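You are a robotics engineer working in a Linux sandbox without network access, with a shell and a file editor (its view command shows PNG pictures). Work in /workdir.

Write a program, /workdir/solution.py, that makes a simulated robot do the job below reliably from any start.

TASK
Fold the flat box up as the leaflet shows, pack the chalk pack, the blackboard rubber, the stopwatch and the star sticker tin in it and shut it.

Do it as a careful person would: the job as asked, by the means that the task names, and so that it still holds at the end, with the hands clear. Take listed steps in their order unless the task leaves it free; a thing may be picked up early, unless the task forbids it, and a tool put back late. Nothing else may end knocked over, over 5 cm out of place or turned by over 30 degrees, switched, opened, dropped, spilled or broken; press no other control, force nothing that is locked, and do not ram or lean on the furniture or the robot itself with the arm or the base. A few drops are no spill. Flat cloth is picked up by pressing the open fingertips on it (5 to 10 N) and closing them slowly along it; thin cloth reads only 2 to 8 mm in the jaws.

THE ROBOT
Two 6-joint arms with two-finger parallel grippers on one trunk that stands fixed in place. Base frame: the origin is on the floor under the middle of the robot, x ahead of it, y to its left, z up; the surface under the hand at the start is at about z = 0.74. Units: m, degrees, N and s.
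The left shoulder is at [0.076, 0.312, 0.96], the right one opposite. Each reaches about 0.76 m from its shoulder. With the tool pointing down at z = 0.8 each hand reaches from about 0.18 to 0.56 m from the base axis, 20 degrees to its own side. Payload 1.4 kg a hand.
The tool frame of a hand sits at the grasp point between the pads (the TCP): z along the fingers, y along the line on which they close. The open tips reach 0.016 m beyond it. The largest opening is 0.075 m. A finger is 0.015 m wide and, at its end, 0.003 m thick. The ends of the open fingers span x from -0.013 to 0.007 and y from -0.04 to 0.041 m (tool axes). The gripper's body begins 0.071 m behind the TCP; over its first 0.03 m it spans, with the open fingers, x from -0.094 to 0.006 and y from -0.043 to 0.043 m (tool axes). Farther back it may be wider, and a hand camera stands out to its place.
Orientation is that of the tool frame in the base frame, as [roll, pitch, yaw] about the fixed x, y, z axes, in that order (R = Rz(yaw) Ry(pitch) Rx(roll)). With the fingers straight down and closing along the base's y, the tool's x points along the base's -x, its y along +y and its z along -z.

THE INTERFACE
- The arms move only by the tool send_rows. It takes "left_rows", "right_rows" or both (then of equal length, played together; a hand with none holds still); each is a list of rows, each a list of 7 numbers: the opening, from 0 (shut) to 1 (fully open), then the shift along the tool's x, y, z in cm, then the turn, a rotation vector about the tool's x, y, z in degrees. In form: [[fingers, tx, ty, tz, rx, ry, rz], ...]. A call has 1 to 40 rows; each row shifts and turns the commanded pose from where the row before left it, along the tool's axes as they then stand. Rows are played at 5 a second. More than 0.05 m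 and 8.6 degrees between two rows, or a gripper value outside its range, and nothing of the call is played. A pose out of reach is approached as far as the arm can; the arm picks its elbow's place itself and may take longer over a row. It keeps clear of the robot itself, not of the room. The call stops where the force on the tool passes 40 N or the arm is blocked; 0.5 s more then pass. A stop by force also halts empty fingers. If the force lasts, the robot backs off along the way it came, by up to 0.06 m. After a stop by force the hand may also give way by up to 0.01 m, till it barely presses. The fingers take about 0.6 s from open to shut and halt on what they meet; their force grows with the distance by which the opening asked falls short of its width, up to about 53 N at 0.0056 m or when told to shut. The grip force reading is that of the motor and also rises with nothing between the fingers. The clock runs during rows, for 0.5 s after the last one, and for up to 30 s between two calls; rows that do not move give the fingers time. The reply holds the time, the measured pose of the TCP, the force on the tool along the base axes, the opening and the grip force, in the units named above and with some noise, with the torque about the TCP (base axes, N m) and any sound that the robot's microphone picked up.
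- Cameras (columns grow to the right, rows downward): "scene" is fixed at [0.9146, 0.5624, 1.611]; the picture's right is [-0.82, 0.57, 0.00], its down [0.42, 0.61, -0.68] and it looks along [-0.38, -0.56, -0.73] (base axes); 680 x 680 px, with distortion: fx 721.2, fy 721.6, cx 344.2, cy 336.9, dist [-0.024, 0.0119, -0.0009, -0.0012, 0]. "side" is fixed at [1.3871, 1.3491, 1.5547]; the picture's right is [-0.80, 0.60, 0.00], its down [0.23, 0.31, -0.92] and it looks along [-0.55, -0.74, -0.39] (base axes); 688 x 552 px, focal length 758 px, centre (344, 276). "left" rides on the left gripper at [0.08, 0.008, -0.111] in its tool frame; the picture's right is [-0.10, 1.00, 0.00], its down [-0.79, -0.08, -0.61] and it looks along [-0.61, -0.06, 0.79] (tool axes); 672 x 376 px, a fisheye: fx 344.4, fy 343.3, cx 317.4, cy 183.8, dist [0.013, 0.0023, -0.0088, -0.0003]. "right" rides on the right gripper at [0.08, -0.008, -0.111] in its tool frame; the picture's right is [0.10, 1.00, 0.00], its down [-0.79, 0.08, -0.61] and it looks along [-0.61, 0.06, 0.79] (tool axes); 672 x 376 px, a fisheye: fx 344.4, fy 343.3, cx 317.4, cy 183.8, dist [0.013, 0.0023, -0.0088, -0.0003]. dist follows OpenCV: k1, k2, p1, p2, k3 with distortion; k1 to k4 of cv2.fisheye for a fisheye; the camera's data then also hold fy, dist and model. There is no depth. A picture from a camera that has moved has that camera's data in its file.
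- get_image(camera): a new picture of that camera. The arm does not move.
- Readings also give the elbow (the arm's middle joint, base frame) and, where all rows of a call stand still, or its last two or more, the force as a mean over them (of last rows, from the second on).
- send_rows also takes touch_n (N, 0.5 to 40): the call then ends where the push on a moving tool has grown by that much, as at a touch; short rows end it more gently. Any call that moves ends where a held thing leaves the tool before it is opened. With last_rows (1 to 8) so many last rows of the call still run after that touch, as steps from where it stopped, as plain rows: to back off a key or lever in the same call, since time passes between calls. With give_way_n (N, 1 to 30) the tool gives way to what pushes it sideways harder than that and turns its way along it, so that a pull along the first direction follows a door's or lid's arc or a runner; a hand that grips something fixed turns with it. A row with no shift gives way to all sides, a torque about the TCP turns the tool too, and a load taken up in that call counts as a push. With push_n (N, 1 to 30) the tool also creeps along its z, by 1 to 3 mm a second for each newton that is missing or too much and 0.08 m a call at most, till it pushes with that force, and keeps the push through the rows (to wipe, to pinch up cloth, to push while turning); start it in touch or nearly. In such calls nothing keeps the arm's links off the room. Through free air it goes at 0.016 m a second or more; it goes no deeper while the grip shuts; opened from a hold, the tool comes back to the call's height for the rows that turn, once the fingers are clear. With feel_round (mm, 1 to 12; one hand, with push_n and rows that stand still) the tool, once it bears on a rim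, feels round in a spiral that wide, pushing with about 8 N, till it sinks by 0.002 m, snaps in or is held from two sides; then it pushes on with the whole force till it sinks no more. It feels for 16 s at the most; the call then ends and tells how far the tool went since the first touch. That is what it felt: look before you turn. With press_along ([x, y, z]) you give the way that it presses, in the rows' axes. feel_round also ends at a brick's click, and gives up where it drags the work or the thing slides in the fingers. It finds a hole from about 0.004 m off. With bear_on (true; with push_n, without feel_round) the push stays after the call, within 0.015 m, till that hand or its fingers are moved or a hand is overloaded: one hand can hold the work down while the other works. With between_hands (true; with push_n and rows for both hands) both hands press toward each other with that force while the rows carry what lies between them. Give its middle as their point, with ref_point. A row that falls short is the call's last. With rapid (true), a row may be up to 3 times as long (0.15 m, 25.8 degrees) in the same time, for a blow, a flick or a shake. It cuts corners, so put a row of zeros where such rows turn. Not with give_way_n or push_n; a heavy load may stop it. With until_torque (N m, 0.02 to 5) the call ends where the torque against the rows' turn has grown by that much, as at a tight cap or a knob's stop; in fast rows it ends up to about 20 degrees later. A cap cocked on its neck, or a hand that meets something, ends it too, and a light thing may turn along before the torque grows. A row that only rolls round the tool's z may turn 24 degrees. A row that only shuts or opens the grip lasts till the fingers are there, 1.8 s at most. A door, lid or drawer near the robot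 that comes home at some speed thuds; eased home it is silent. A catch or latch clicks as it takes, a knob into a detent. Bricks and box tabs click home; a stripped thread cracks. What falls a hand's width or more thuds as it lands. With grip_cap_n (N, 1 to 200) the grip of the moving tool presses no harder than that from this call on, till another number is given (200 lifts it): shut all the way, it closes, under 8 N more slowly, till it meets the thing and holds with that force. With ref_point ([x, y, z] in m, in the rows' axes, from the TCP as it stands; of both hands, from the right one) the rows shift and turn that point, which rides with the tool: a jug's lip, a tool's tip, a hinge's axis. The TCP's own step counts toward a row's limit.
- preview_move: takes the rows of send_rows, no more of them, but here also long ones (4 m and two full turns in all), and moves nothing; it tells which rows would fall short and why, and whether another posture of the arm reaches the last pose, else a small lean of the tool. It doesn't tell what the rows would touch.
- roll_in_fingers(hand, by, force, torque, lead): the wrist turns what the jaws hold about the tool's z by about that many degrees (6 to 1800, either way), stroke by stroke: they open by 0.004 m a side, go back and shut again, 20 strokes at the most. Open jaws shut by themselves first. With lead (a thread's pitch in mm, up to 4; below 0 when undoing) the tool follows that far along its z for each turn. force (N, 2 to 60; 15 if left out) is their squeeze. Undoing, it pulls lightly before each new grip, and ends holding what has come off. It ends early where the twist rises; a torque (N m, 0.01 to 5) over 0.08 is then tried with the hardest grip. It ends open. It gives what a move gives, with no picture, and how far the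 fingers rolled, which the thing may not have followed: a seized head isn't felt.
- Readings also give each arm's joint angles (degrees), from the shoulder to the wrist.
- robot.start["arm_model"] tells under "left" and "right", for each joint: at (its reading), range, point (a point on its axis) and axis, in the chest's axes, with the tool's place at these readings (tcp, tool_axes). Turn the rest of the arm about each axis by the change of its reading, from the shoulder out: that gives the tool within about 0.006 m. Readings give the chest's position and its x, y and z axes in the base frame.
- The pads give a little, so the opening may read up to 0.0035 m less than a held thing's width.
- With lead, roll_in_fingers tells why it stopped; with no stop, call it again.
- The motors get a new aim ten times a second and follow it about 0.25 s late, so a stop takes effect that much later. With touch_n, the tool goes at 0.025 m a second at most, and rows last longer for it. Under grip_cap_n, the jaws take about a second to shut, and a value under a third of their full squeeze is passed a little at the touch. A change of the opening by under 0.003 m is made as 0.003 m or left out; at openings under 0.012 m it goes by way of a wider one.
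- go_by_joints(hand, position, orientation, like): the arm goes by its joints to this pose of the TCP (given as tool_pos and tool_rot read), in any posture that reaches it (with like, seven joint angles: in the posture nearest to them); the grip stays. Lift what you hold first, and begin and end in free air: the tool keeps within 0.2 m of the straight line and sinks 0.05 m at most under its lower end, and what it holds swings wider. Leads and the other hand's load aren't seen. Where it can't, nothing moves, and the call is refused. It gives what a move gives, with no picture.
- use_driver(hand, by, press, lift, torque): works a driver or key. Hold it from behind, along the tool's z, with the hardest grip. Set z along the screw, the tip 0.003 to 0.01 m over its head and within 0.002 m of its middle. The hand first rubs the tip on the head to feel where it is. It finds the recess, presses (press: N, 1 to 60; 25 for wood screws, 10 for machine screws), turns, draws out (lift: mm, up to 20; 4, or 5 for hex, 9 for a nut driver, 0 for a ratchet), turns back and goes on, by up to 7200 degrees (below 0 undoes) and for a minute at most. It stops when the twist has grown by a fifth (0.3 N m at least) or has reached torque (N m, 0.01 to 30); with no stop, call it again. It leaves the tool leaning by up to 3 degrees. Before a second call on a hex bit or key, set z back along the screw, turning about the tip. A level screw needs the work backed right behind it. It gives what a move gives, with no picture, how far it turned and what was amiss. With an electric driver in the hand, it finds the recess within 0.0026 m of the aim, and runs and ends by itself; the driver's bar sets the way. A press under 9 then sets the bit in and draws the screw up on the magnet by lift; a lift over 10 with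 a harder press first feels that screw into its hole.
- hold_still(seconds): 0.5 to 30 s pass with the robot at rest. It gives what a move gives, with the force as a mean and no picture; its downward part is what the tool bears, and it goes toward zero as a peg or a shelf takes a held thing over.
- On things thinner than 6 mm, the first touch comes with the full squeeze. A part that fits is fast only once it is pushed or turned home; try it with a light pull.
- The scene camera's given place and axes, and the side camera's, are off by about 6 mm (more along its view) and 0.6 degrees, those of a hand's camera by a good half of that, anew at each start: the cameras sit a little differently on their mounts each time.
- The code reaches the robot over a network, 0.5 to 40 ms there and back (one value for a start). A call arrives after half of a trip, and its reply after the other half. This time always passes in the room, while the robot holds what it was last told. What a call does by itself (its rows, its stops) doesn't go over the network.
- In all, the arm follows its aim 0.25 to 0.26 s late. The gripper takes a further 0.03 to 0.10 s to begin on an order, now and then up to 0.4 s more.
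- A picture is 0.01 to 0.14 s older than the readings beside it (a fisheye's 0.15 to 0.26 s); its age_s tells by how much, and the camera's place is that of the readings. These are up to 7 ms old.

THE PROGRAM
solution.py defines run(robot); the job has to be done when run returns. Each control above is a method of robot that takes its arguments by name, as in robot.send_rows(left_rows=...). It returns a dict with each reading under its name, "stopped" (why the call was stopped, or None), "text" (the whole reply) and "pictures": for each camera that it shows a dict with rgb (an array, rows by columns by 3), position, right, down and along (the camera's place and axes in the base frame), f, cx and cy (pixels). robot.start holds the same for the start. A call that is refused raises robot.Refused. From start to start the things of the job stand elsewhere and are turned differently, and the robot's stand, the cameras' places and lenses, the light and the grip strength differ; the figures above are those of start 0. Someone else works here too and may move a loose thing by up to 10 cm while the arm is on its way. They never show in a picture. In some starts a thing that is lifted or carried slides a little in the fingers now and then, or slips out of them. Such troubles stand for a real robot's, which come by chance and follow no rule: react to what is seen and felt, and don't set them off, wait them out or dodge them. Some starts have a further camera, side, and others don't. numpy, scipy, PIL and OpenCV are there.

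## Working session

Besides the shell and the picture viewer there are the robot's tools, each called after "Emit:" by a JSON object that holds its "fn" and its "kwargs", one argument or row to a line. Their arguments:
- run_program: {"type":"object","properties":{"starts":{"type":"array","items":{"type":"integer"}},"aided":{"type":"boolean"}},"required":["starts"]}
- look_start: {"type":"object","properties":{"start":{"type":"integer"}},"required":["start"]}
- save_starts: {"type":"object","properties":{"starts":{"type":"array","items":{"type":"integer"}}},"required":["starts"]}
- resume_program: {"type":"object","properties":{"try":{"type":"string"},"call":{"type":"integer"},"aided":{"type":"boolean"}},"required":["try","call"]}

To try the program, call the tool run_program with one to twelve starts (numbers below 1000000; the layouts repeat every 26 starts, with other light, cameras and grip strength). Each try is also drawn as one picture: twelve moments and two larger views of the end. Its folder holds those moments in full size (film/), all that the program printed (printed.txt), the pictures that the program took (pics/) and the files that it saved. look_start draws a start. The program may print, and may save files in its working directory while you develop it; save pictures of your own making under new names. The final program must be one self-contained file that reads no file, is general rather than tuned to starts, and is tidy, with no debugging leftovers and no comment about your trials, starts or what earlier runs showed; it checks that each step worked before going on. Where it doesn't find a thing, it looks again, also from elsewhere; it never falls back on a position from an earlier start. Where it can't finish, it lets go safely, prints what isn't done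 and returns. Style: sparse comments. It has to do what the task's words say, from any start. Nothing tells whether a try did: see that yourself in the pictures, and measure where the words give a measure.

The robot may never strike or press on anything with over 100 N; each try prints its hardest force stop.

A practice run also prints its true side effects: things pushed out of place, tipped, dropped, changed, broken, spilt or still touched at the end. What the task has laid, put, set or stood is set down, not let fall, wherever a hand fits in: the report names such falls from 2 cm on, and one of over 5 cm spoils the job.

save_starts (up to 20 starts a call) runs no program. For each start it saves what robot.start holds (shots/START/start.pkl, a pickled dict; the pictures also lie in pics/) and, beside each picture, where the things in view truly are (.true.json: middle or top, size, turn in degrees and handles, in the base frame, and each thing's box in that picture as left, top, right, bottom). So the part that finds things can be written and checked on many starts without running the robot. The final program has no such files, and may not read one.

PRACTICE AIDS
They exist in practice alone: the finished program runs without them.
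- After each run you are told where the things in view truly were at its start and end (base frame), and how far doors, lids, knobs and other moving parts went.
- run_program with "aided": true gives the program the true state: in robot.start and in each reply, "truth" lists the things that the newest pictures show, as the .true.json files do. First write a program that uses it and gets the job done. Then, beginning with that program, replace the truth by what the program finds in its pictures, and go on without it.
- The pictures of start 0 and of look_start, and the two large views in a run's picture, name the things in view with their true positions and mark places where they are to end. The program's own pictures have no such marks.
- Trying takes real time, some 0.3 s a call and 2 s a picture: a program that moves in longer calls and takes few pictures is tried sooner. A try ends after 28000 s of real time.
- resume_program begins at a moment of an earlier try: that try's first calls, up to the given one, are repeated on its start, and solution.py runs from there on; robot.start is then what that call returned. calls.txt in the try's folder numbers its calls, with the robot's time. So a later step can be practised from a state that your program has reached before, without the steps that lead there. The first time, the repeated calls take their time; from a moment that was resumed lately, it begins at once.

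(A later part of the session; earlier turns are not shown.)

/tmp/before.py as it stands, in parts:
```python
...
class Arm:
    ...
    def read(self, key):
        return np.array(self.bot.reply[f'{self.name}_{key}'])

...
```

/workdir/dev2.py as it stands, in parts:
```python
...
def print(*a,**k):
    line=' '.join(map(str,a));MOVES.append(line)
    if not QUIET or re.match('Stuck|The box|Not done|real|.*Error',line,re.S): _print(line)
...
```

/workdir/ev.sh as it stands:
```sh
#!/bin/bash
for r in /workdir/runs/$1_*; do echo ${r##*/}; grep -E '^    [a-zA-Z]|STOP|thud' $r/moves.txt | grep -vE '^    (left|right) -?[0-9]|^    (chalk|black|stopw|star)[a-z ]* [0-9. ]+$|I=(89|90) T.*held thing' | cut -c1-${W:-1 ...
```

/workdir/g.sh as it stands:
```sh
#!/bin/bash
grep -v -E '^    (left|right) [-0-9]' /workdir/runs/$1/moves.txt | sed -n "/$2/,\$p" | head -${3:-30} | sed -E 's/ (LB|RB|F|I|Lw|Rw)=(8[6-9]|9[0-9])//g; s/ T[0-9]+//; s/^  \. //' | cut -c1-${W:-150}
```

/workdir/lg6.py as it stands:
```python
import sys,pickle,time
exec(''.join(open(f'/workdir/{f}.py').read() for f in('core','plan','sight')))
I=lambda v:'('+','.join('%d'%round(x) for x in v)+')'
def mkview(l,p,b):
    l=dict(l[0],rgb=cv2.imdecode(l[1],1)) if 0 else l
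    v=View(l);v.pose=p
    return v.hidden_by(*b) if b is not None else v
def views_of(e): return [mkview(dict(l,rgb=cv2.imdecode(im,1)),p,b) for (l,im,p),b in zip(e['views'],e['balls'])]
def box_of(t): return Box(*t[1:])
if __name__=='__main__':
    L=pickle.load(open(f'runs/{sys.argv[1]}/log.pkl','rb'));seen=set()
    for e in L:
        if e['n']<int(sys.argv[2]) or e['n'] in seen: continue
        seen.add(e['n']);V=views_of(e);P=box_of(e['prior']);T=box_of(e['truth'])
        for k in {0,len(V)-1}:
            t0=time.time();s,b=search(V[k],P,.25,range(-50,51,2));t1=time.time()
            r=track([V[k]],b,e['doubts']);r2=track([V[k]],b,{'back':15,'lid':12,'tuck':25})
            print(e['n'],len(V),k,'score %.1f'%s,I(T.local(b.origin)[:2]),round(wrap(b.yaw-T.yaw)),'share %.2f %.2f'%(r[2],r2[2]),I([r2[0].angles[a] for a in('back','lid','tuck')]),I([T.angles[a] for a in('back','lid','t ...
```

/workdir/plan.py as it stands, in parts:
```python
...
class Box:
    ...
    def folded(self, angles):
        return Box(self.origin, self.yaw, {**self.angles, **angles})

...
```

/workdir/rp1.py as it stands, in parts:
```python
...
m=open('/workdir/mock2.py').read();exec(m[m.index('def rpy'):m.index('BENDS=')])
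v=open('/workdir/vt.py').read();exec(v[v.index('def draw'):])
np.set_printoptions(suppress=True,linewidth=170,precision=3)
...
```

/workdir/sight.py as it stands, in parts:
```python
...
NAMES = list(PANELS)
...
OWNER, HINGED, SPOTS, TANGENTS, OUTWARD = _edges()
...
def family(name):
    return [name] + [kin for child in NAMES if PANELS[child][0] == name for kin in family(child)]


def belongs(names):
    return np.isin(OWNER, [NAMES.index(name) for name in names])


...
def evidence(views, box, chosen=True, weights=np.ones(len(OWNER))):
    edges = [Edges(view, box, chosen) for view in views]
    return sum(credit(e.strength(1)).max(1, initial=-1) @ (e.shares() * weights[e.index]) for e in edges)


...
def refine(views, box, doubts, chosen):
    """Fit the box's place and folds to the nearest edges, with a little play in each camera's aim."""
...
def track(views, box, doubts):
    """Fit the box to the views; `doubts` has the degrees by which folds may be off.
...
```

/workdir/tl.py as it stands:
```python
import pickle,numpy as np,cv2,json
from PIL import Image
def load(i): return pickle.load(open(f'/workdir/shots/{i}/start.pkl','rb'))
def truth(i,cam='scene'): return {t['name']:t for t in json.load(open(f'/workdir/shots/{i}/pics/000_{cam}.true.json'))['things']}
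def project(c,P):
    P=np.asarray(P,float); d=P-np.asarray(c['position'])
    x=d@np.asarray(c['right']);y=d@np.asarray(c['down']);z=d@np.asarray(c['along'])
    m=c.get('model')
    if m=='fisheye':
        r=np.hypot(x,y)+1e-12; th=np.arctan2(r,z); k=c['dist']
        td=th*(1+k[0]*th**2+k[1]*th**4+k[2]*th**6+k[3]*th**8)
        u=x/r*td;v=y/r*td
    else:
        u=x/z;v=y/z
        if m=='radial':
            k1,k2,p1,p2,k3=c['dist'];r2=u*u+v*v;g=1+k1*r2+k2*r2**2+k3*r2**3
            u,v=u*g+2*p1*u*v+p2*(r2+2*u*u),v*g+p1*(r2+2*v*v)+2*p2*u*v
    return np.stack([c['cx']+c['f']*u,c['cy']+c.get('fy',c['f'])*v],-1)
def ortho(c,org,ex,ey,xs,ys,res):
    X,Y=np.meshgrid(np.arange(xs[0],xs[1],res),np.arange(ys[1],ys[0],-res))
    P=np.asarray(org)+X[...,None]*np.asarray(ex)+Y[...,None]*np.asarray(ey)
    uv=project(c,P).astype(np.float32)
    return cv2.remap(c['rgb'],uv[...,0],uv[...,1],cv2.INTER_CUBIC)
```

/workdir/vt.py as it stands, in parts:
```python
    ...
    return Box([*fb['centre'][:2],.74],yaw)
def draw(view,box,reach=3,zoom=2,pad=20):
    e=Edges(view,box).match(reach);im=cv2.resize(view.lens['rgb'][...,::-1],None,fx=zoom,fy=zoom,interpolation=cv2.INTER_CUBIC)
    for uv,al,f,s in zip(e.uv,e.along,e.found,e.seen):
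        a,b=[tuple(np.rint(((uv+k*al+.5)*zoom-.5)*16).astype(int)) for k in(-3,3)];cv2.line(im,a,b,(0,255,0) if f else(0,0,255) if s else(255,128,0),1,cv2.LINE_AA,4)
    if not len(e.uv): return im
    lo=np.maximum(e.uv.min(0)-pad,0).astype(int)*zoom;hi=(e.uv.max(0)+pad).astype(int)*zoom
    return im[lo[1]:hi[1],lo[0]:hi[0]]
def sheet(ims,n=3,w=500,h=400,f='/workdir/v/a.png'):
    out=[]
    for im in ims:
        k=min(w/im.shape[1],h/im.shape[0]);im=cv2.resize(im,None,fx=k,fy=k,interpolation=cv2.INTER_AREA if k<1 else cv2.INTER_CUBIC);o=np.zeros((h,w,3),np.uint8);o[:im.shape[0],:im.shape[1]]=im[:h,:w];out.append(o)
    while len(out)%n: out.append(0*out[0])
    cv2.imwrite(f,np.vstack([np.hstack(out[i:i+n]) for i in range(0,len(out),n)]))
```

Emit:
{"fn": "run_program", "kwargs": {
  "starts": [134,140,150,63,64,65,66,67],
  "aided": true
}}

```text
start 134: the program ran to its end; ended at 1480 s after 1094 calls; force stops 0; side effects: none; picture: runs/113_start134/film.png
truly, at the start (base frame, m): flat box middle [0.355, -0.053, 0.741], turned -115.0 degrees; chalk pack middle [0.675, 0.255, 0.754], turned -88.0 degrees; flat box inside top [0.356, -0.054, 0.743], turned -115.0 degrees; blackboard rubber middle [0.582, 0.256, 0.754], turned -95.0 degrees; stopwatch middle [0.673, 0.142, 0.753], turned -81.0 degrees; star sticker tin middle [0.578, 0.146, 0.753], turned -106.0 degrees; flat box front wall middle [0.254, -0.006, 0.741], turned to -0.0 degrees (shut 90.0, open 0.0); flat box wall top middle [0.229, 0.005, 0.741], turned to -0.0 degrees (shut 90.0, open 0.0); flat box inner wall middle [0.204, 0.017, 0.741], turned to -0.0 degrees (shut 90.0, open 0.0); flat box right front ear middle [0.2, -0.12, 0.741], turned to -0.0 degrees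 (shut 90.0, open 0.0); flat box right side middle [0.302, -0.168, 0.741], turned to 0.0 degrees (shut 90.0, open 0.0); flat box left front ear middle [0.306, 0.108, 0.741], turned to -0.0 degrees (shut 90.0, open 0.0); flat box left side middle [0.408, 0.061, 0.741], turned to 0.0 degrees (shut 90.0, open 0.0); flat box back wall middle [0.456, -0.1, 0.741], turned to -0.0 degrees (shut 90.0, open 0.0); flat box right back ear middle [0.402, -0.214, 0.741], turned to 0.0 degrees (shut 90.0, open 0.0); flat box left back ear middle [0.508, 0.014, 0.741], turned to 0.0 degrees (shut 90.0, open 0.0)
truly, at the end (base frame, m): flat box middle [0.336, -0.091, 0.741], turned -116.0 degrees; chalk pack middle [0.327, -0.043, 0.753], turned -116.0 degrees; flat box inside top [0.338, -0.092, 0.743], turned -116.0 degrees; blackboard rubber middle [0.387, -0.067, 0.753], turned -117.0 degrees; stopwatch middle [0.292, -0.127, 0.752], turned -143.0 degrees; star sticker tin middle [0.344, -0.149, 0.752], turned 149.0 degrees; flat box right back ear middle [0.378, -0.195, 0.766], turned to 90.0 degrees (shut 90.0, open 0.0); flat box right side middle [0.291, -0.182, 0.766], turned to 90.0 degrees (shut 90.0, open 0.0); flat box right lid wing middle [0.295, -0.18, 0.768], turned to 87.9 degrees (shut 90.0, open 0.0); flat box back wall middle [0.414, -0.13, 0.766], turned to 90.4 degrees (shut 90.0, open 0.0); flat box lid middle [0.341, -0.093, 0.787], turned to 92.1 degrees (shut 90.0, open 0.0); flat box right front ear middle [0.23, -0.119, 0.766], turned to 89.6 degrees (shut 90.0, open 0.0); flat box wall top middle [0.262, -0.054, 0.791], turned to 83.8 degrees (shut 90.0, open 0.0); flat box lid flap middle [0.271, -0.059, 0.764], turned to 97.3 degrees (shut 90.0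, open 0.0); leaflet middle [0.742, -0.427, 0.873], turned -121.0 degrees; flat box inner wall middle [0.265, -0.056, 0.767], turned to 95.3 degrees (shut 90.0, open 0.0)
truly, parts that move: flat box front wall turns from 90 (shut) to 0 (open) degrees: -0 at the start, -0.4 to 90.6 on the way, 89.4 at the end; flat box wall top turns from 90 (shut) to 0 (open) degrees: -0 at the start, -0.1 to 98.5 on the way, 83.8 at the end; flat box inner wall turns from 90 (shut) to 0 (open) degrees: -0 at the start, -0 to 99.7 on the way, 95.3 at the end; flat box right front ear turns from 90 (shut) to 0 (open) degrees: -0 at the start, -55.4 to 139.7 on the way, 89.6 at the end; flat box right side turns from 90 (shut) to 0 (open) degrees: 0 at the start, 0 to 153.7 on the way, 90 at the end; flat box left front ear turns from 90 (shut) to 0 (open) degrees: -0 at the start, -77.6 to 139.8 on the way, 89.6 at the end; flat box left side turns from 90 (shut) to 0 (open) degrees: 0 at the start, 0 to 160.5 on the way, 90.1 at the end; flat box back wall turns from 90 (shut) to 0 (open) degrees: -0 at the start, -2.2 to 90.5 on the way, 90.4 at the end
The box is folded, packed and shut.
real s 2033 cpu 179  lb:d rfe:c! lfe:! bw:c t:c lw:c sst:c ps:s! cp:s! sl:s

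start 140: the program ran to its end; ended at 1583 s after 1144 calls; force stops 0; side effects: none; picture: runs/113_start140/film.png
truly, at the start (base frame, m): flat box middle [0.467, -0.224, 0.741], turned -127.0 degrees; chalk pack middle [0.533, 0.155, 0.754], turned -134.0 degrees; flat box inside top [0.469, -0.225, 0.743], turned -127.0 degrees; blackboard rubber middle [0.468, 0.222, 0.754], turned -141.0 degrees; stopwatch middle [0.45, 0.077, 0.753], turned -127.0 degrees; star sticker tin middle [0.387, 0.148, 0.753], turned -152.0 degrees; desk things tray middle [0.462, 0.155, 0.746], turned -137.0 degrees; flat box inner wall middle [0.335, -0.123, 0.741], turned to -0.0 degrees (shut 90.0, open 0.0); flat box wall top middle [0.356, -0.139, 0.741], turned to -0.0 degrees (shut 90.0, open 0.0); flat box front wall middle [0.379, -0.156, 0.741], turned to -0.0 degrees (shut 90.0, open 0.0); flat box right front ear middle [0.301, -0.256, 0.741], turned to -0.0 degrees (shut 90.0, open 0.0); flat box left front ear middle [0.454, -0.055, 0.741], turned to -0.0 degrees (shut 90.0, open 0.0); flat box right side middle [0.391, -0.324, 0.741], turned to 0.0 degrees (shut 90.0, open 0.0); flat box left side middle [0.544, -0.123, 0.741], turned to 0.0 degrees (shut 90.0, open 0.0); flat box back wall middle [0.556, -0.291, 0.741], turned to -0.0 degrees (shut 90.0, open 0.0); flat box right back ear middle [0.479, -0.391, 0.741], turned to 0.0 degrees (shut 90.0, open 0.0)
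truly, at the end (base frame, m): flat box middle [0.335, -0.094, 0.741], turned -118.0 degrees; chalk pack middle [0.327, -0.046, 0.753], turned 62.0 degrees; flat box inside top [0.336, -0.095, 0.743], turned -118.0 degrees; blackboard rubber middle [0.385, -0.08, 0.753], turned 62.0 degrees; stopwatch middle [0.291, -0.125, 0.752], turned -47.0 degrees; star sticker tin middle [0.34, -0.155, 0.752], turned 46.0 degrees; flat box right back ear middle [0.373, -0.199, 0.766], turned to 90.2 degrees (shut 90.0, open 0.0); flat box right side middle [0.286, -0.184, 0.766], turned to 90.1 degrees (shut 90.0, open 0.0); flat box right lid wing middle [0.29, -0.181, 0.768], turned to 87.9 degrees (shut 90.0, open 0.0); flat box back wall middle [0.411, -0.135, 0.766], turned to 90.4 degrees (shut 90.0, open 0.0); flat box lid middle [0.339, -0.097, 0.787], turned to 92.1 degrees (shut 90.0, open 0.0); desk things tray middle [0.466, 0.153, 0.746], turned -136.0 degrees; flat box right front ear middle [0.227, -0.118, 0.766], turned to 89.6 degrees (shut 90.0, open 0.0); flat box wall top middle [0.261, -0.055, 0.791], turned to 81.5 degrees (shut 90.0, open 0.0); flat box lid flap middle [0.27, -0.06, 0.764], turned to 97.2 degrees (shut 90.0, open 0.0); flat box inner wall middle [0.264, -0.056, 0.767], turned to 97.6 degrees (shut 90.0, open 0.0)
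truly, parts that move: flat box inner wall turns from 90 (shut) to 0 (open) degrees: -0 at the start, -0.2 to 109.9 on the way, 97.6 at the end; flat box wall top turns from 90 (shut) to 0 (open) degrees: -0 at the start, -0.1 to 98.5 on the way, 81.5 at the end; flat box front wall turns from 90 (shut) to 0 (open) degrees: -0 at the start, -0.9 to 90.6 on the way, 89.5 at the end; flat box right front ear turns from 90 (shut) to 0 (open) degrees: -0 at the start, -69.6 to 140.9 on the way, 89.6 at the end; flat box left front ear turns from 90 (shut) to 0 (open) degrees: -0 at the start, -77.3 to 140.1 on the way, 89.6 at the end; flat box right side turns from 90 (shut) to 0 (open) degrees: 0 at the start, 0 to 158 on the way, 90.1 at the end; flat box left side turns from 90 (shut) to 0 (open) degrees: 0 at the start, 0 to 160.4 on the way, 90.1 at the end; flat box back wall turns from 90 (shut) to 0 (open) degrees: -0 at the start, -0.8 to 90.5 on the way, 90.4 at the end
The box is folded, packed and shut.
real s 2150 cpu 212 s lb:d rfe:c! lfe:! lbe:c fw:c bw:c t:c lw:c sst:c sl:s

start 150: the program ran to its end; ended at 1530 s after 1182 calls; force stops 1, the hardest at 40 N; side effects: none; picture: runs/113_start150/film.png
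truly, at the start (base frame, m): flat box middle [0.368, -0.204, 0.741], turned -157.0 degrees; chalk pack middle [0.61, -0.086, 0.754], turned 104.0 degrees; flat box inside top [0.368, -0.206, 0.743], turned -157.0 degrees; blackboard rubber middle [0.701, -0.066, 0.754], turned 97.0 degrees; stopwatch middle [0.587, 0.025, 0.753], turned 111.0 degrees; star sticker tin middle [0.68, 0.042, 0.753], turned 86.0 degrees; flat box right side middle [0.251, -0.252, 0.741], turned to 0.0 degrees (shut 90.0, open 0.0); flat box right back ear middle [0.294, -0.355, 0.741], turned to 0.0 degrees (shut 90.0, open 0.0); flat box back wall middle [0.41, -0.307, 0.741], turned to -0.0 degrees (shut 90.0, open 0.0); flat box right front ear middle [0.208, -0.148, 0.741], turned to -0.0 degrees (shut 90.0, open 0.0); flat box front wall middle [0.325, -0.101, 0.741], turned to -0.0 degrees (shut 90.0, open 0.0); flat box wall top middle [0.314, -0.076, 0.741], turned to -0.0 degrees (shut 90.0, open 0.0); flat box inner wall middle [0.304, -0.05, 0.741], turned to -0.0 degrees (shut 90.0, open 0.0); flat box left side middle [0.484, -0.156, 0.741], turned to 0.0 degrees (shut 90.0, open 0.0); flat box right lid wing middle [0.345, -0.452, 0.741], turned to 0.0 degrees (shut 90.0, open 0.0); flat box lid middle [0.451, -0.405, 0.741], turned to 0.0 degrees (shut 90.0, open 0.0)
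truly, at the end (base frame, m): flat box middle [0.342, -0.103, 0.741], turned -119.0 degrees; chalk pack middle [0.337, -0.055, 0.753], turned 61.0 degrees; flat box inside top [0.344, -0.104, 0.743], turned -119.0 degrees; blackboard rubber middle [0.39, -0.093, 0.753], turned 62.0 degrees; stopwatch middle [0.291, -0.135, 0.752], turned 77.0 degrees; star sticker tin middle [0.349, -0.165, 0.752], turned 42.0 degrees; flat box right back ear middle [0.379, -0.208, 0.766], turned to 90.0 degrees (shut 90.0, open 0.0); flat box right side middle [0.293, -0.191, 0.766], turned to 90.0 degrees (shut 90.0, open 0.0); flat box right lid wing middle [0.297, -0.189, 0.768], turned to 87.9 degrees (shut 90.0, open 0.0); flat box back wall middle [0.418, -0.145, 0.766], turned to 90.4 degrees (shut 90.0, open 0.0); flat box lid middle [0.346, -0.105, 0.787], turned to 92.1 degrees (shut 90.0, open 0.0); flat box right front ear middle [0.234, -0.125, 0.766], turned to 89.6 degrees (shut 90.0, open 0.0); flat box wall top middle [0.269, -0.062, 0.791], turned to 81.9 degrees (shut 90.0, open 0.0); flat box lid flap middle [0.278, -0.067, 0.764], turned to 97.8 degrees (shut 90.0, open 0.0); flat box inner wall middle [0.273, -0.064, 0.767], turned to 97.2 degrees (shut 90.0, open 0.0); flat box left back ear middle [0.451, -0.079, 0.766], turned to 90.0 degrees (shut 90.0, open 0.0)
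truly, parts that move: flat box right side turns from 90 (shut) to 0 (open) degrees: 0 at the start, 0 to 152.4 on the way, 90 at the end; flat box right back ear turns from 90 (shut) to 0 (open) degrees: 0 at the start, -51 to 151 on the way, 90 at the end; flat box back wall turns from 90 (shut) to 0 (open) degrees: -0 at the start, -4.1 to 90.5 on the way, 90.4 at the end; flat box right front ear turns from 90 (shut) to 0 (open) degrees: -0 at the start, -51 to 139.3 on the way, 89.6 at the end; flat box front wall turns from 90 (shut) to 0 (open) degrees: -0 at the start, -2.9 to 90.6 on the way, 89.5 at the end; flat box wall top turns from 90 (shut) to 0 (open) degrees: -0 at the start, -0.2 to 98.5 on the way, 81.9 at the end; flat box inner wall turns from 90 (shut) to 0 (open) degrees: -0 at the start, -0 to 110 on the way, 97.2 at the end; flat box left side turns from 90 (shut) to 0 (open) degrees: 0 at the start, 0 to 160.2 on the way, 90 at the end
The box is folded, packed and shut.
real s 2059 cpu 180 s lb:dd rs:c rfe:c! lfe:! lbe:c fw:c bw:c t:c lw:c sst:c br:s! sl:s

start 63: the program ran to its end; ended at 1506 s after 1087 calls; force stops 0; side effects: none; picture: runs/113_start63/film.png
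truly, at the start (base frame, m): flat box middle [0.403, -0.168, 0.741], turned -105.0 degrees; chalk pack middle [0.559, 0.065, 0.754], turned -176.0 degrees; flat box inside top [0.404, -0.168, 0.743], turned -105.0 degrees; blackboard rubber middle [0.554, 0.158, 0.754], turned 177.0 degrees; stopwatch middle [0.445, 0.061, 0.753], turned -169.0 degrees; star sticker tin middle [0.444, 0.156, 0.753], turned 166.0 degrees; flat box front wall middle [0.295, -0.139, 0.741], turned to -0.0 degrees (shut 90.0, open 0.0); flat box wall top middle [0.268, -0.132, 0.741], turned to -0.0 degrees (shut 90.0, open 0.0); flat box inner wall middle [0.242, -0.125, 0.741], turned to -0.0 degrees (shut 90.0, open 0.0); flat box left front ear middle [0.327, -0.017, 0.741], turned to -0.0 degrees (shut 90.0, open 0.0); flat box right front ear middle [0.262, -0.26, 0.741], turned to -0.0 degrees (shut 90.0, open 0.0); flat box left side middle [0.436, -0.046, 0.741], turned to 0.0 degrees (shut 90.0, open 0.0); flat box right side middle [0.37, -0.29, 0.741], turned to 0.0 degrees (shut 90.0, open 0.0); flat box back wall middle [0.51, -0.197, 0.741], turned to -0.0 degrees (shut 90.0, open 0.0); flat box left back ear middle [0.542, -0.075, 0.741], turned to 0.0 degrees (shut 90.0, open 0.0); flat box right back ear middle [0.477, -0.318, 0.741], turned to 0.0 degrees (shut 90.0, open 0.0)
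truly, at the end (base frame, m): flat box middle [0.342, -0.098, 0.741], turned -117.0 degrees; chalk pack middle [0.331, -0.05, 0.753], turned 63.0 degrees; flat box inside top [0.344, -0.099, 0.743], turned -117.0 degrees; blackboard rubber middle [0.387, -0.085, 0.753], turned 63.0 degrees; stopwatch middle [0.295, -0.133, 0.752], turned -105.0 degrees; star sticker tin middle [0.349, -0.162, 0.752], turned 130.0 degrees; flat box right back ear middle [0.383, -0.202, 0.766], turned to 90.0 degrees (shut 90.0, open 0.0); flat box right side middle [0.296, -0.189, 0.766], turned to 90.0 degrees (shut 90.0, open 0.0); flat box right lid wing middle [0.3, -0.187, 0.768], turned to 87.9 degrees (shut 90.0, open 0.0); flat box back wall middle [0.419, -0.137, 0.766], turned to 90.4 degrees (shut 90.0, open 0.0); flat box lid middle [0.346, -0.1, 0.787], turned to 92.1 degrees (shut 90.0, open 0.0); flat box right front ear middle [0.235, -0.125, 0.766], turned to 89.6 degrees (shut 90.0, open 0.0); flat box wall top middle [0.267, -0.061, 0.791], turned to 83.6 degrees (shut 90.0, open 0.0); flat box lid flap middle [0.277, -0.065, 0.764], turned to 97.7 degrees (shut 90.0, open 0.0); flat box inner wall middle [0.271, -0.062, 0.767], turned to 95.5 degrees (shut 90.0, open 0.0); flat box left back ear middle [0.45, -0.07, 0.766], turned to 90.0 degrees (shut 90.0, open 0.0)
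truly, parts that move: flat box front wall turns from 90 (shut) to 0 (open) degrees: -0 at the start, -2.3 to 90.6 on the way, 89.4 at the end; flat box wall top turns from 90 (shut) to 0 (open) degrees: -0 at the start, -0.1 to 98.5 on the way, 83.6 at the end; flat box inner wall turns from 90 (shut) to 0 (open) degrees: -0 at the start, -0.1 to 99.6 on the way, 95.5 at the end; flat box left front ear turns from 90 (shut) to 0 (open) degrees: -0 at the start, -77.5 to 140.4 on the way, 89.6 at the end; flat box right front ear turns from 90 (shut) to 0 (open) degrees: -0 at the start, -58.5 to 139.4 on the way, 89.6 at the end; flat box left side turns from 90 (shut) to 0 (open) degrees: 0 at the start, 0 to 160.5 on the way, 90.1 at the end; flat box right side turns from 90 (shut) to 0 (open) degrees: 0 at the start, 0 to 154.6 on the way, 90 at the end; flat box back wall turns from 90 (shut) to 0 (open) degrees: -0 at the start, -5.4 to 90.5 on the way, 90.4 at the end
The box is folded, packed and shut.
real s 2004 cpu 191 s lb:d rfe:c! lfe:! bw:c t:c lw:c sst:c sl:cs

start 64: the program ran to its end; ended at 1557 s after 1146 calls; force stops 0; side effects: none; picture: runs/113_start64/film.png
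truly, at the start (base frame, m): flat box middle [0.389, -0.186, 0.741], turned -129.0 degrees; chalk pack middle [0.658, 0.177, 0.754], turned -30.0 degrees; flat box inside top [0.39, -0.187, 0.743], turned -129.0 degrees; blackboard rubber middle [0.609, 0.097, 0.754], turned -37.0 degrees; stopwatch middle [0.754, 0.117, 0.753], turned -23.0 degrees; star sticker tin middle [0.701, 0.037, 0.753], turned -48.0 degrees; flat box front wall middle [0.303, -0.116, 0.741], turned to -0.0 degrees (shut 90.0, open 0.0); flat box wall top middle [0.281, -0.099, 0.741], turned to -0.0 degrees (shut 90.0, open 0.0); flat box right side middle [0.31, -0.284, 0.741], turned to 0.0 degrees (shut 90.0, open 0.0); flat box inner wall middle [0.26, -0.082, 0.741], turned to -0.0 degrees (shut 90.0, open 0.0); flat box right front ear middle [0.222, -0.214, 0.741], turned to -0.0 degrees (shut 90.0, open 0.0); flat box left side middle [0.468, -0.088, 0.741], turned to 0.0 degrees (shut 90.0, open 0.0); flat box back wall middle [0.476, -0.256, 0.741], turned to -0.0 degrees (shut 90.0, open 0.0); flat box left front ear middle [0.381, -0.017, 0.741], turned to -0.0 degrees (shut 90.0, open 0.0); flat box right back ear middle [0.396, -0.354, 0.741], turned to 0.0 degrees (shut 90.0, open 0.0); flat box left back ear middle [0.554, -0.158, 0.741], turned to 0.0 degrees (shut 90.0, open 0.0)
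truly, at the end (base frame, m): flat box middle [0.336, -0.107, 0.741], turned -120.0 degrees; chalk pack middle [0.332, -0.058, 0.753], turned -120.0 degrees; flat box inside top [0.337, -0.108, 0.743], turned -120.0 degrees; blackboard rubber middle [0.387, -0.088, 0.753], turned -120.0 degrees; stopwatch middle [0.292, -0.146, 0.752], turned -117.0 degrees; star sticker tin middle [0.341, -0.17, 0.752], turned -128.0 degrees; flat box right back ear middle [0.37, -0.213, 0.766], turned to 90.6 degrees (shut 90.0, open 0.0); flat box right side middle [0.285, -0.195, 0.766], turned to 90.0 degrees (shut 90.0, open 0.0); flat box right lid wing middle [0.289, -0.193, 0.768], turned to 87.9 degrees (shut 90.0, open 0.0); flat box back wall middle [0.411, -0.151, 0.766], turned to 90.4 degrees (shut 90.0, open 0.0); flat box lid middle [0.34, -0.11, 0.787], turned to 92.1 degrees (shut 90.0, open 0.0); flat box right front ear middle [0.227, -0.128, 0.766], turned to 89.6 degrees (shut 90.0, open 0.0); leaflet middle [0.669, -0.542, 0.873], turned -147.0 degrees; flat box wall top middle [0.263, -0.065, 0.791], turned to 82.6 degrees (shut 90.0, open 0.0); flat box lid flap middle [0.273, -0.071, 0.764], turned to 98.8 degrees (shut 90.0, open 0.0); flat box left back ear middle [0.445, -0.085, 0.766], turned to 90.4 degrees (shut 90.0, open 0.0)
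truly, parts that move: flat box front wall turns from 90 (shut) to 0 (open) degrees: -0 at the start, -1.4 to 90.6 on the way, 89.5 at the end; flat box wall top turns from 90 (shut) to 0 (open) degrees: -0 at the start, -0.1 to 98.4 on the way, 82.6 at the end; flat box right side turns from 90 (shut) to 0 (open) degrees: 0 at the start, 0 to 155.4 on the way, 90 at the end; flat box inner wall turns from 90 (shut) to 0 (open) degrees: -0 at the start, -0 to 109.8 on the way, 96.5 at the end; flat box right front ear turns from 90 (shut) to 0 (open) degrees: -0 at the start, -61.2 to 139.3 on the way, 89.6 at the end; flat box left side turns from 90 (shut) to 0 (open) degrees: 0 at the start, 0 to 160.4 on the way, 90 at the end; flat box back wall turns from 90 (shut) to 0 (open) degrees: -0 at the start, -2.1 to 90.5 on the way, 90.4 at the end; flat box left front ear turns from 90 (shut) to 0 (open) degrees: -0 at the start, -77.3 to 139.4 on the way, 89.6 at the end
The box is folded, packed and shut.
real s 2079 cpu 180  lb:d rfe:c! lfe:! lbe:c fw:c bw:c rw:c t:c lw:c sst:cs! ps:s! sl:s

start 65: the program ran to its end; ended at 1525 s after 1149 calls; force stops 0; side effects: none; picture: runs/113_start65/film.png
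truly, at the start (base frame, m): flat box middle [0.31, -0.124, 0.741], turned -147.0 degrees; chalk pack middle [0.627, 0.17, 0.754], turned 19.0 degrees; flat box inside top [0.31, -0.125, 0.743], turned -147.0 degrees; blackboard rubber middle [0.655, 0.081, 0.754], turned 12.0 degrees; stopwatch middle [0.736, 0.202, 0.753], turned 26.0 degrees; star sticker tin middle [0.761, 0.11, 0.753], turned 1.0 degrees; flat box left front ear middle [0.353, 0.04, 0.741], turned to -0.0 degrees (shut 90.0, open 0.0); flat box inner wall middle [0.218, 0.016, 0.741], turned to -0.0 degrees (shut 90.0, open 0.0); flat box back wall middle [0.371, -0.217, 0.741], turned to -0.0 degrees (shut 90.0, open 0.0); flat box wall top middle [0.233, -0.007, 0.741], turned to -0.0 degrees (shut 90.0, open 0.0); flat box right side middle [0.204, -0.193, 0.741], turned to 0.0 degrees (shut 90.0, open 0.0); flat box front wall middle [0.248, -0.03, 0.741], turned to -0.0 degrees (shut 90.0, open 0.0); flat box right back ear middle [0.265, -0.285, 0.741], turned to 0.0 degrees (shut 90.0, open 0.0); flat box left side middle [0.415, -0.054, 0.741], turned to 0.0 degrees (shut 90.0, open 0.0); flat box right front ear middle [0.142, -0.099, 0.741], turned to -0.0 degrees (shut 90.0, open 0.0); flat box left back ear middle [0.476, -0.147, 0.741], turned to 0.0 degrees (shut 90.0, open 0.0)
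truly, at the end (base frame, m): flat box middle [0.35, -0.094, 0.741], turned -118.0 degrees; chalk pack middle [0.342, -0.049, 0.753], turned 62.0 degrees; flat box inside top [0.352, -0.095, 0.743], turned -118.0 degrees; blackboard rubber middle [0.402, -0.069, 0.753], turned -118.0 degrees; stopwatch middle [0.296, -0.126, 0.752], turned 89.0 degrees; star sticker tin middle [0.356, -0.153, 0.752], turned -36.0 degrees; flat box right back ear middle [0.389, -0.199, 0.766], turned to 90.0 degrees (shut 90.0, open 0.0); flat box right side middle [0.303, -0.184, 0.766], turned to 89.8 degrees (shut 90.0, open 0.0); flat box right lid wing middle [0.306, -0.181, 0.768], turned to 87.9 degrees (shut 90.0, open 0.0); flat box back wall middle [0.427, -0.135, 0.766], turned to 90.4 degrees (shut 90.0, open 0.0); flat box lid middle [0.354, -0.096, 0.787], turned to 92.0 degrees (shut 90.0, open 0.0); flat box right front ear middle [0.243, -0.119, 0.766], turned to 89.6 degrees (shut 90.0, open 0.0); leaflet middle [0.739, -0.429, 0.873], turned -124.0 degrees; flat box wall top middle [0.277, -0.055, 0.791], turned to 82.2 degrees (shut 90.0, open 0.0); flat box lid flap middle [0.286, -0.06, 0.764], turned to 97.1 degrees (shut 90.0, open 0.0); flat box left back ear middle [0.458, -0.068, 0.766], turned to 90.2 degrees (shut 90.0, open 0.0)
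truly, parts that move: flat box left front ear turns from 90 (shut) to 0 (open) degrees: -0 at the start, -77.4 to 139.3 on the way, 89.6 at the end; flat box inner wall turns from 90 (shut) to 0 (open) degrees: -0 at the start, -0 to 110.6 on the way, 96.8 at the end; flat box back wall turns from 90 (shut) to 0 (open) degrees: -0 at the start, -4.3 to 90.5 on the way, 90.4 at the end; flat box wall top turns from 90 (shut) to 0 (open) degrees: -0 at the start, -0.2 to 98.5 on the way, 82.2 at the end; flat box right side turns from 90 (shut) to 0 (open) degrees: 0 at the start, 0 to 147.3 on the way, 89.8 at the end; flat box front wall turns from 90 (shut) to 0 (open) degrees: -0 at the start, -1 to 90.6 on the way, 89.5 at the end; flat box right back ear turns from 90 (shut) to 0 (open) degrees: 0 at the start, -30.6 to 152.3 on the way, 90 at the end; flat box left side turns from 90 (shut) to 0 (open) degrees: 0 at the start, 0 to 160.4 on the way, 90.3 at the end
The box is folded, packed and shut.
real s 2089 cpu 192  lb:ddddd rfe:c lbe:c fw:c bw:c t:c lw:c sst:cs! sl:s

start 66: the program ran to its end; ended at 1526 s after 1103 calls; force stops 0; side effects: none; picture: runs/113_start66/film.png
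truly, at the start (base frame, m): flat box middle [0.364, -0.112, 0.741], turned -132.0 degrees; chalk pack middle [0.488, 0.113, 0.754], turned 51.0 degrees; flat box inside top [0.366, -0.113, 0.743], turned -132.0 degrees; blackboard rubber middle [0.558, 0.051, 0.754], turned 44.0 degrees; stopwatch middle [0.563, 0.197, 0.753], turned 58.0 degrees; star sticker tin middle [0.633, 0.132, 0.753], turned 33.0 degrees; flat box front wall middle [0.282, -0.038, 0.741], turned to -0.0 degrees (shut 90.0, open 0.0); flat box right side middle [0.28, -0.206, 0.741], turned to 0.0 degrees (shut 90.0, open 0.0); flat box wall top middle [0.261, -0.019, 0.741], turned to -0.0 degrees (shut 90.0, open 0.0); flat box left front ear middle [0.365, 0.057, 0.741], turned to -0.0 degrees (shut 90.0, open 0.0); flat box right front ear middle [0.196, -0.131, 0.741], turned to -0.0 degrees (shut 90.0, open 0.0); flat box inner wall middle [0.241, -0.001, 0.741], turned to -0.0 degrees (shut 90.0, open 0.0); flat box back wall middle [0.447, -0.187, 0.741], turned to -0.0 degrees (shut 90.0, open 0.0); flat box left side middle [0.449, -0.018, 0.741], turned to 0.0 degrees (shut 90.0, open 0.0); flat box right back ear middle [0.362, -0.28, 0.741], turned to 0.0 degrees (shut 90.0, open 0.0); desk things tray middle [0.558, 0.119, 0.746], turned 48.0 degrees
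truly, at the end (base frame, m): flat box middle [0.344, -0.094, 0.741], turned -119.0 degrees; chalk pack middle [0.338, -0.046, 0.753], turned 61.0 degrees; flat box inside top [0.346, -0.095, 0.743], turned -119.0 degrees; blackboard rubber middle [0.398, -0.072, 0.753], turned -119.0 degrees; stopwatch middle [0.292, -0.122, 0.752], turned 42.0 degrees; star sticker tin middle [0.352, -0.156, 0.752], turned -79.0 degrees; flat box right back ear middle [0.381, -0.2, 0.766], turned to 90.0 degrees (shut 90.0, open 0.0); flat box right side middle [0.295, -0.183, 0.766], turned to 90.0 degrees (shut 90.0, open 0.0); flat box right lid wing middle [0.299, -0.181, 0.768], turned to 87.9 degrees (shut 90.0, open 0.0); flat box back wall middle [0.42, -0.137, 0.766], turned to 90.4 degrees (shut 90.0, open 0.0); flat box lid middle [0.348, -0.097, 0.787], turned to 92.0 degrees (shut 90.0, open 0.0); flat box right front ear middle [0.236, -0.117, 0.766], turned to 89.6 degrees (shut 90.0, open 0.0); flat box wall top middle [0.271, -0.054, 0.791], turned to 82.5 degrees (shut 90.0, open 0.0); flat box left back ear middle [0.453, -0.07, 0.766], turned to 90.0 degrees (shut 90.0, open 0.0); flat box lid flap middle [0.28, -0.059, 0.764], turned to 97.1 degrees (shut 90.0, open 0.0); flat box inner wall middle [0.275, -0.056, 0.767], turned to 96.6 degrees (shut 90.0, open 0.0)
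truly, parts that move: flat box front wall turns from 90 (shut) to 0 (open) degrees: -0 at the start, -2.3 to 90.6 on the way, 89.5 at the end; flat box right side turns from 90 (shut) to 0 (open) degrees: 0 at the start, 0 to 148.1 on the way, 90 at the end; flat box wall top turns from 90 (shut) to 0 (open) degrees: -0 at the start, -0.1 to 98.5 on the way, 82.5 at the end; flat box left front ear turns from 90 (shut) to 0 (open) degrees: -0 at the start, -76.2 to 139.7 on the way, 89.6 at the end; flat box right front ear turns from 90 (shut) to 0 (open) degrees: -0 at the start, -34 to 139.6 on the way, 89.6 at the end; flat box inner wall turns from 90 (shut) to 0 (open) degrees: -0 at the start, -0 to 110.7 on the way, 96.6 at the end; flat box back wall turns from 90 (shut) to 0 (open) degrees: -0 at the start, -0 to 90.5 on the way, 90.4 at the end; flat box left side turns from 90 (shut) to 0 (open) degrees: 0 at the start, 0 to 160.1 on the way, 90.1 at the end
The box is folded, packed and shut.
real s 2036 cpu 186 s lb:d rfe:c lfe:! lbe:c fw:c bw:c t:c lw:c sst:c! sl:s

start 67: the program ran to its end; ended at 1679 s after 1233 calls; force stops 0; side effects: none; picture: runs/113_start67/film.png
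truly, at the start (base frame, m): flat box middle [0.372, -0.145, 0.741], turned -139.0 degrees; chalk pack middle [0.554, 0.128, 0.754], turned -7.0 degrees; flat box inside top [0.373, -0.146, 0.743], turned -139.0 degrees; blackboard rubber middle [0.54, 0.036, 0.754], turned -14.0 degrees; stopwatch middle [0.666, 0.109, 0.753], turned 0.0 degrees; star sticker tin middle [0.648, 0.016, 0.753], turned -25.0 degrees; flat box right side middle [0.276, -0.227, 0.741], turned to 0.0 degrees (shut 90.0, open 0.0); flat box back wall middle [0.444, -0.229, 0.741], turned to -0.0 degrees (shut 90.0, open 0.0); flat box front wall middle [0.299, -0.061, 0.741], turned to -0.0 degrees (shut 90.0, open 0.0); flat box left front ear middle [0.394, 0.023, 0.741], turned to -0.0 degrees (shut 90.0, open 0.0); flat box right back ear middle [0.348, -0.311, 0.741], turned to 0.0 degrees (shut 90.0, open 0.0); flat box inner wall middle [0.263, -0.019, 0.741], turned to -0.0 degrees (shut 90.0, open 0.0); flat box wall top middle [0.281, -0.039, 0.741], turned to -0.0 degrees (shut 90.0, open 0.0); flat box left side middle [0.467, -0.063, 0.741], turned to 0.0 degrees (shut 90.0, open 0.0); flat box right front ear middle [0.203, -0.142, 0.741], turned to -0.0 degrees (shut 90.0, open 0.0); flat box left back ear middle [0.539, -0.147, 0.741], turned to 0.0 degrees (shut 90.0, open 0.0)
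truly, at the end (base frame, m): flat box middle [0.351, -0.1, 0.741], turned -118.0 degrees; chalk pack middle [0.341, -0.053, 0.753], turned -117.0 degrees; flat box inside top [0.352, -0.1, 0.743], turned -118.0 degrees; blackboard rubber middle [0.4, -0.082, 0.753], turned -118.0 degrees; stopwatch middle [0.296, -0.129, 0.752], turned 70.0 degrees; star sticker tin middle [0.358, -0.161, 0.752], turned -56.0 degrees; flat box right back ear middle [0.389, -0.204, 0.766], turned to 90.2 degrees (shut 90.0, open 0.0); flat box right side middle [0.303, -0.189, 0.766], turned to 89.7 degrees (shut 90.0, open 0.0); flat box right lid wing middle [0.307, -0.187, 0.768], turned to 87.9 degrees (shut 90.0, open 0.0); leaflet middle [0.65, -0.492, 0.873], turned -140.0 degrees; flat box back wall middle [0.427, -0.14, 0.766], turned to 90.4 degrees (shut 90.0, open 0.0); flat box lid middle [0.355, -0.102, 0.787], turned to 92.0 degrees (shut 90.0, open 0.0); flat box right front ear middle [0.243, -0.124, 0.766], turned to 89.6 degrees (shut 90.0, open 0.0); flat box wall top middle [0.277, -0.06, 0.791], turned to 80.9 degrees (shut 90.0, open 0.0); flat box left back ear middle [0.459, -0.074, 0.766], turned to 90.1 degrees (shut 90.0, open 0.0); flat box lid flap middle [0.286, -0.065, 0.764], turned to 96.5 degrees (shut 90.0, open 0.0)
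truly, parts that move: flat box right side turns from 90 (shut) to 0 (open) degrees: 0 at the start, 0 to 147.4 on the way, 89.7 at the end; flat box back wall turns from 90 (shut) to 0 (open) degrees: -0 at the start, -2.1 to 90.5 on the way, 90.4 at the end; flat box front wall turns from 90 (shut) to 0 (open) degrees: -0 at the start, -1.5 to 90.6 on the way, 89.5 at the end; flat box left front ear turns from 90 (shut) to 0 (open) degrees: -0 at the start, -77.1 to 140 on the way, 89.6 at the end; flat box right back ear turns from 90 (shut) to 0 (open) degrees: 0 at the start, -30.9 to 151.1 on the way, 90.2 at the end; flat box inner wall turns from 90 (shut) to 0 (open) degrees: -0 at the start, -0 to 110.3 on the way, 98.2 at the end; flat box wall top turns from 90 (shut) to 0 (open) degrees: -0 at the start, -0.1 to 98.6 on the way, 80.9 at the end; flat box left side turns from 90 (shut) to 0 (open) degrees: 0 at the start, 0 to 160.3 on the way, 90.2 at the end
The box is folded, packed and shut.
real s 2232 cpu 209 s lb:d rs:c rfe:c! lfe:! lbe:c fw:c bw:c rw:c t:c ct:! lw:cc! sst:c sl:s
```

```bash
cd /workdir; W=150 ./ev.sh 113; grep -h -A1 'folding in the .* wing' runs/113_*/moves.txt | head -0; for r in runs/113_*; do grep -E 'look.* [LR]w=' $r/moves.txt | grep -oE '[LR]w=[0-9]+/[0-9]+\??' | head -4 | tr '\n' ' '; echo; done
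```

```text
113_start134
    high 4
    tray 20 -72 31 21
    high 5
    high 4
    tray 71 -15 35 17
    high 5
    tray 52 83 -57 -36
113_start140
    tray 21 37 68 -12
    high 3
    high 5
    high 5
    high 5
    tray 34 -40 -69 13
113_start150
    tray 20 -50 190 22
  . #187 d(1,0)-1 Rs=82 B=6 |r (99,47,21)e(-5,-3,3) F(0,0,0) w2 STOP 15 (right hand): the force on the tool passed
    stopped in row 15 (right hand): the force on the tool passed its limit at 40 N (the readings are from after the stop); the commanded pose is now t
    high 5
    high 6
    tray 70 -70 -4 10
    high 5
    high 5
    tray 23 130 -183 -31
113_start63
    tray 59 36 95 -19
    high 3
    high 3
    high 4
    high 3
    tray 23 -37 -65 19
113_start64
    tray 19 -133 0 -18
    high 3
    tray 21 -37 9 9
    high 2
    high 3
    high 3
    tray 35 160 -8 9
113_start65
    tray 17 -147 -5 31
    high 5
    high 6
    high 4
    high 0
    tray 54 146 4 -31
113_start66
    tray 18 -3 92 19
  . #531 d(-3,5)-0 RB=88 F=90 I=88 T70 |l (-41,-87,3) F(1,-1,-1) w12 |r (33,26,4) F(-1,1,5) w0 STOP 6 (left hand): the held thing left the tool; 
    high 2
  . #830 d(3,6)-0 Lw=70 |l (-398,114,81) F(1,-5,-2) w30 STOP 6 (left hand): the held thing left the tool; 
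    stopped in row 6 (left hand): the held thing left the tool; the commanded pose is now the measured one
    high 2
    high 4
    high 3
    high 3
    tray 71 5 -88 -18
113_start67
    tray 22 -47 128 20
    the box has moved
    high 5
    high 6
    high 6
    high 6
    tray 68 41 -120 -20
Rw=78/76 Lw=73/70? Lw=74/70 Rw=72/76 
Rw=78/76 Rw=80/76 Lw=68/70 Lw=66/70 
Rw=74/76 Lw=73/70 Rw=79/76 Lw=86/88 
Rw=78/76 Lw=137/70 Rw=80/76 Rw=80/76 
Rw=71/70 Lw=72/70 Lw=86/88 Rw=88/88 
Rw=75/76 Lw=73/70? Lw=74/70 Lw=75/70 
Rw=76/76 Lw=74/70 Lw=74/70 Lw=88/88 
Rw=70/70 Lw=72/69? Lw=74/69 Lw=86/88 
```

```bash
cd /workdir && grep -n -B9 -A12 '#187 ' runs/113_start150/moves.txt | grep -vE '^[0-9]+.    (left|right) ' | cut -c1-150; echo; grep -n -B3 -A6 'Lw=137' runs/113_start63/moves.txt | cut -c1-170; echo; ./g.sh 113_start67 'creasing' 1000 | grep -vE '^#' | head -24; ./g.sh 113_start66 '#82[0-9] ' 14
```

```text
75-  . #169 d(6,1)-1 |l (-125,32,76) F(1,-1,0) w0
76-  . #171 d(6,1)-1 |r (124,51,77) F(-2,4,-2) w75
77-  . #175 d(6,1)-1 |l (-124,39,3) F(0,5,8) w0
78-  . #177 d(6,1)-1 |l (-125,36,-2)e(0,-2,-5) F(0,-4,23) w0
79-  . #179 d(5,0)-1 Ls=0 Rs=-0 |l (-125,35,-3)e(-1,-3,-6) F(0,-3,22) w0 |r (146,49,3)e(-5,-1,3) F(9,1,2) w75
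80-  . #181 d(5,0)-1 tilt2 Ls=2 Rs=0 |l (-125,36,-3)e(-1,-3,-6) F(0,-3,24) w0 |r (142,51,126) F(-4,3,0) w75
81-  . #183 d(-37,1)-2 tilt55 Ls=54 Rs=6 B=23 Lw=8 |l (-125,36,-3)e(-1,-3,-6) F(0,-4,23) w0 |r (25,49,183) F(-2,1,-1) w2
82-  . #185 d(-48,0)-1 tilt51 Ls=32 Rs=8 B=9 |l (-148,-1,82) F(-1,3,-1) w0 |r (20,48,189) F(-3,5,0) w2
83:  . #187 d(1,0)-1 Rs=82 B=6 |r (99,47,21)e(-5,-3,3) F(0,0,0) w2 STOP 15 (right hand): the force on the tool passed
84-    stopped in row 15 (right hand): the force on the tool passed its limit at 40 N (the readings are from after the stop); the commanded pose is no
85-  . #189 d(1,0)-1 Rs=82 B=6 |l (-148,-22,119) F(-1,5,-1) w13 |r (99,48,21) F(0,0,1) w2
86-  . #191 d(1,0)-1 Rs=82 B=6 |l (-150,-21,139) F(1,-1,-1) w75 |r (98,48,21) F(1,0,1) w2
87-  . #193 d(-17,0)-1 tilt2 Rs=45 B=4 |r (105,46,64) F(-1,-1,-4) w14
88-  . #195 d(-17,0)-1 Rs=45 B=4 |r (105,46,119) F(0,0,-3) w75
89-  look v3 s0.68 (396,-132,-135) #200 t262 d(6,2)-0 Ls=24/27 Rs=45/45 B=0/4
90-folding up the right side at (396,-132,225)
93-  . #202 d(6,2)-0 B=4 |l (-359,-438,203) F(-4,1,1) w75
94-  . #204 d(6,2)-0 B=4 |r (166,16,64) F(-1,0,3) w40
95-  look v2 s0.69 (397,-132,-135) #209 t273 d(6,1)+0 B=0/4

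390-  . #774 d(-12,-4)+2 |r (25,-40,203) F(3,-3,-3) w30
391-  . #777 d(-13,-3)+2 Lw=70 Rw=76 |r (81,79,163) F(2,-9,-2) w75
392-  . #781 d(-13,-4)+2 Lw=70 Rw=76 |l (-213,89,129) F(-2,-4,0) w74
393:  look v5 s0.82 (364,-82,-82) #783 t1211 d(-12,-4)+2 B=38/37 lid=4/6 Lw=137/70 Rw=80/76
394-packing the star sticker tin at (364,-82,278)
395-  . #785 d(-12,-4)+2 Lw=70 |r (339,-74,205) F(2,5,2) w75
396-  . #787 d(-12,-4)+2 |l (-75,-83,88) F(-7,-3,0) w36
397-  . #791 d(-12,-4)+2 |l (-76,-83,23) F(-3,-1,2) w36
398-  . #793 d(-12,-3)+2 |l (-76,-83,21) F(-1,-1,2) w9
399-  . #795 d(-8,-12)+2 |l (-76,-86,20) F(1,2,7) w9

creasing the tuck at (383,-59,210)
  look v3 s0.80 (382,-58,-150) #797 t1200 d(-12,5)+1 B=36/33? lid=0/-0 tk=75/76
  look v3 s0.77 (382,-57,-150) #808 t1208 d(-11,6)+1
  look v5 s0.80 (384,-57,-149) #847 t1259 d(-10,4)+1/90 B=39/38 lid=-1/0 tk=98/97
folding in the left wing at (384,-57,211)
  look v3 s0.76 (362,-87,-82) #866 t1285 d(0,11)+1
  look v3 s0.82 (362,-83,-82) #879 t1301 d(4,10)+1/90
    the box has moved
  look v3 s0.83 (362,-86,-82) #892 t1311 d(2,11)+1
  look v3 s0.80 (364,-98,-79) #913 t1336 d(2,11)+1
  look v3 s0.83 (364,-96,-79) #948 t1406 d(3,13)+1 B=37/38 lid=-2/-3 Lw=72/69?
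packing the star sticker tin at (364,-96,281)
  look v3 s0.77 (352,-96,-113) #967 t1426 d(-4,11)+1
    star sticker tin 0.91
    stopwatch 0.90
    blackboard rubber 0.72
    chalk pack 0.87
    star sticker tin 17 28
    star sticker tin 0.74
    high 5
  look v3 s0.78 (352,-97,-113) #1007 t1462 d(-5,11)+1
packing the stopwatch at (352,-97,247)
    stopwatch 0.90
    blackboard rubber 0.72
#820 d(3,6)-0 Lw=70 |l (-376,105,60) F(1,-1,0) w70
#822 d(3,6)-0 Lw=70 |l (-395,112,21) F(1,-8,0) w70
#824 d(3,6)-0 Lw=70 |l (-395,113,13) F(2,-5,4) w70
    high 2
#826 d(3,6)-0 Lw=70 |l (-398,114,18) F(2,-10,1) w70
#828 d(3,6)-0 Lw=70 |l (-398,115,20) F(1,0,1) w49
#830 d(3,6)-0 Lw=70 |l (-398,114,81) F(1,-5,-2) w30 STOP 6 (left hand): the held thing left the tool; 
    stopped in row 6 (left hand): the held thing left the tool; the commanded pose is now the measured one
#832 d(3,6)-0 Lw=70 |l (-378,106,112) F(0,-5,-3) w42
#834 d(3,6)-0 Lw=70 |l (-378,109,135) F(0,-7,-2) w74
  look v2 s0.78 (352,-95,-113) #837 t1260 d(2,5)-0 Lw=74/70
#839 d(2,5)-0 Rw=76 |l (-343,-133,205) F(0,6,1) w74
#841 d(2,5)-0 Rw=76 |r (314,115,203) F(-1,-3,0) w30
    star sticker tin 0.91
```

```bash
cd /workdir && export OMP_NUM_THREADS=1 OPENBLAS_NUM_THREADS=1 && cat > lg8.py <<'E'
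from lg6 import *
v=open('/workdir/vt.py').read();exec(v[v.index('def draw'):])
run,lo,hi,name=sys.argv[1],int(sys.argv[2]),int(sys.argv[3]),sys.argv[4]
L=[e for e in pickle.load(open(f'runs/{run}/log.pkl','rb')) if lo<=e['n']<=hi]
for e in L:
    V=views_of(e);P=box_of(e['prior']);T=box_of(e['truth']);b,ev,s,sp=track(V,P,e['doubts'])
    print(e['n'],len(V),'prior',round(P.angles[name]),'got',I([b.angles[k] for k in('back','lid',name)]),'true',I([T.angles[k] for k in('back','lid',name)]),'spread %.0f share %.2f'%(sp[name],s))
aimed,box=refine(V,b,{'back':8,'lid':6},~belongs([name]))[:2]
w=np.where(belongs(family(name)),1,.3*(HINGED!=NAMES.index(name)));A=range(20,141,6)
print(*['%5d'%a for a in A])
for v in aimed: print(*['%5.1f'%(evidence([v],box.folded({name:a}),True,w)-evidence([v],box.folded({name:20}),True,w)) for a in A])
sheet([draw(v,box.folded({name:T.angles[name]})) for v in aimed])
E
python lg8.py 113_start63 755 783 'left wing'
```

```text
770 3 prior 70 got (38,3,136) true (35,6,70) spread 29 share 0.80
775 3 prior 70 got (38,3,52) true (37,6,70) spread 24 share 0.83
779 4 prior 70 got (38,4,136) true (37,6,70) spread 30 share 0.82
783 5 prior 70 got (38,4,137) true (37,6,70) spread 21 share 0.82
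   20    26    32    38    44    50    56    62    68    74    80    86    92    98   104   110   116   122   128   134   140
  0.0   0.1   0.3   0.2  -0.4   0.1  -0.1   0.3   0.3   0.8   0.2   0.3   0.4  -0.2  -0.1  -0.5  -0.1   0.5  -0.2  -0.3  -0.4
  0.0  -0.0   0.0   0.0  -0.0  -0.2  -0.2  -0.1   0.1   0.2   0.8   0.9   0.9   0.9   0.9   1.3   0.9   1.3   1.7   2.5   2.6
  0.0   1.2   2.1   2.6   2.8   2.8   2.7   2.7   2.5   1.8   0.5  -1.0  -1.0  -0.4  -0.8  -0.4   0.6   1.3   1.9   1.8   0.1
  0.0   0.4   0.8   1.1   1.9   2.2   2.2   2.2   2.0   1.8   1.1   0.2  -0.4  -0.5  -0.2  -0.2   1.0   1.4   1.8   2.7   3.8
  0.0   3.3   3.8   0.3  -1.2  -0.8  -0.1   0.8   2.6   4.1   4.1   2.9   1.5   1.3   1.4   1.3   1.5   1.6   1.4   1.3   2.4
```

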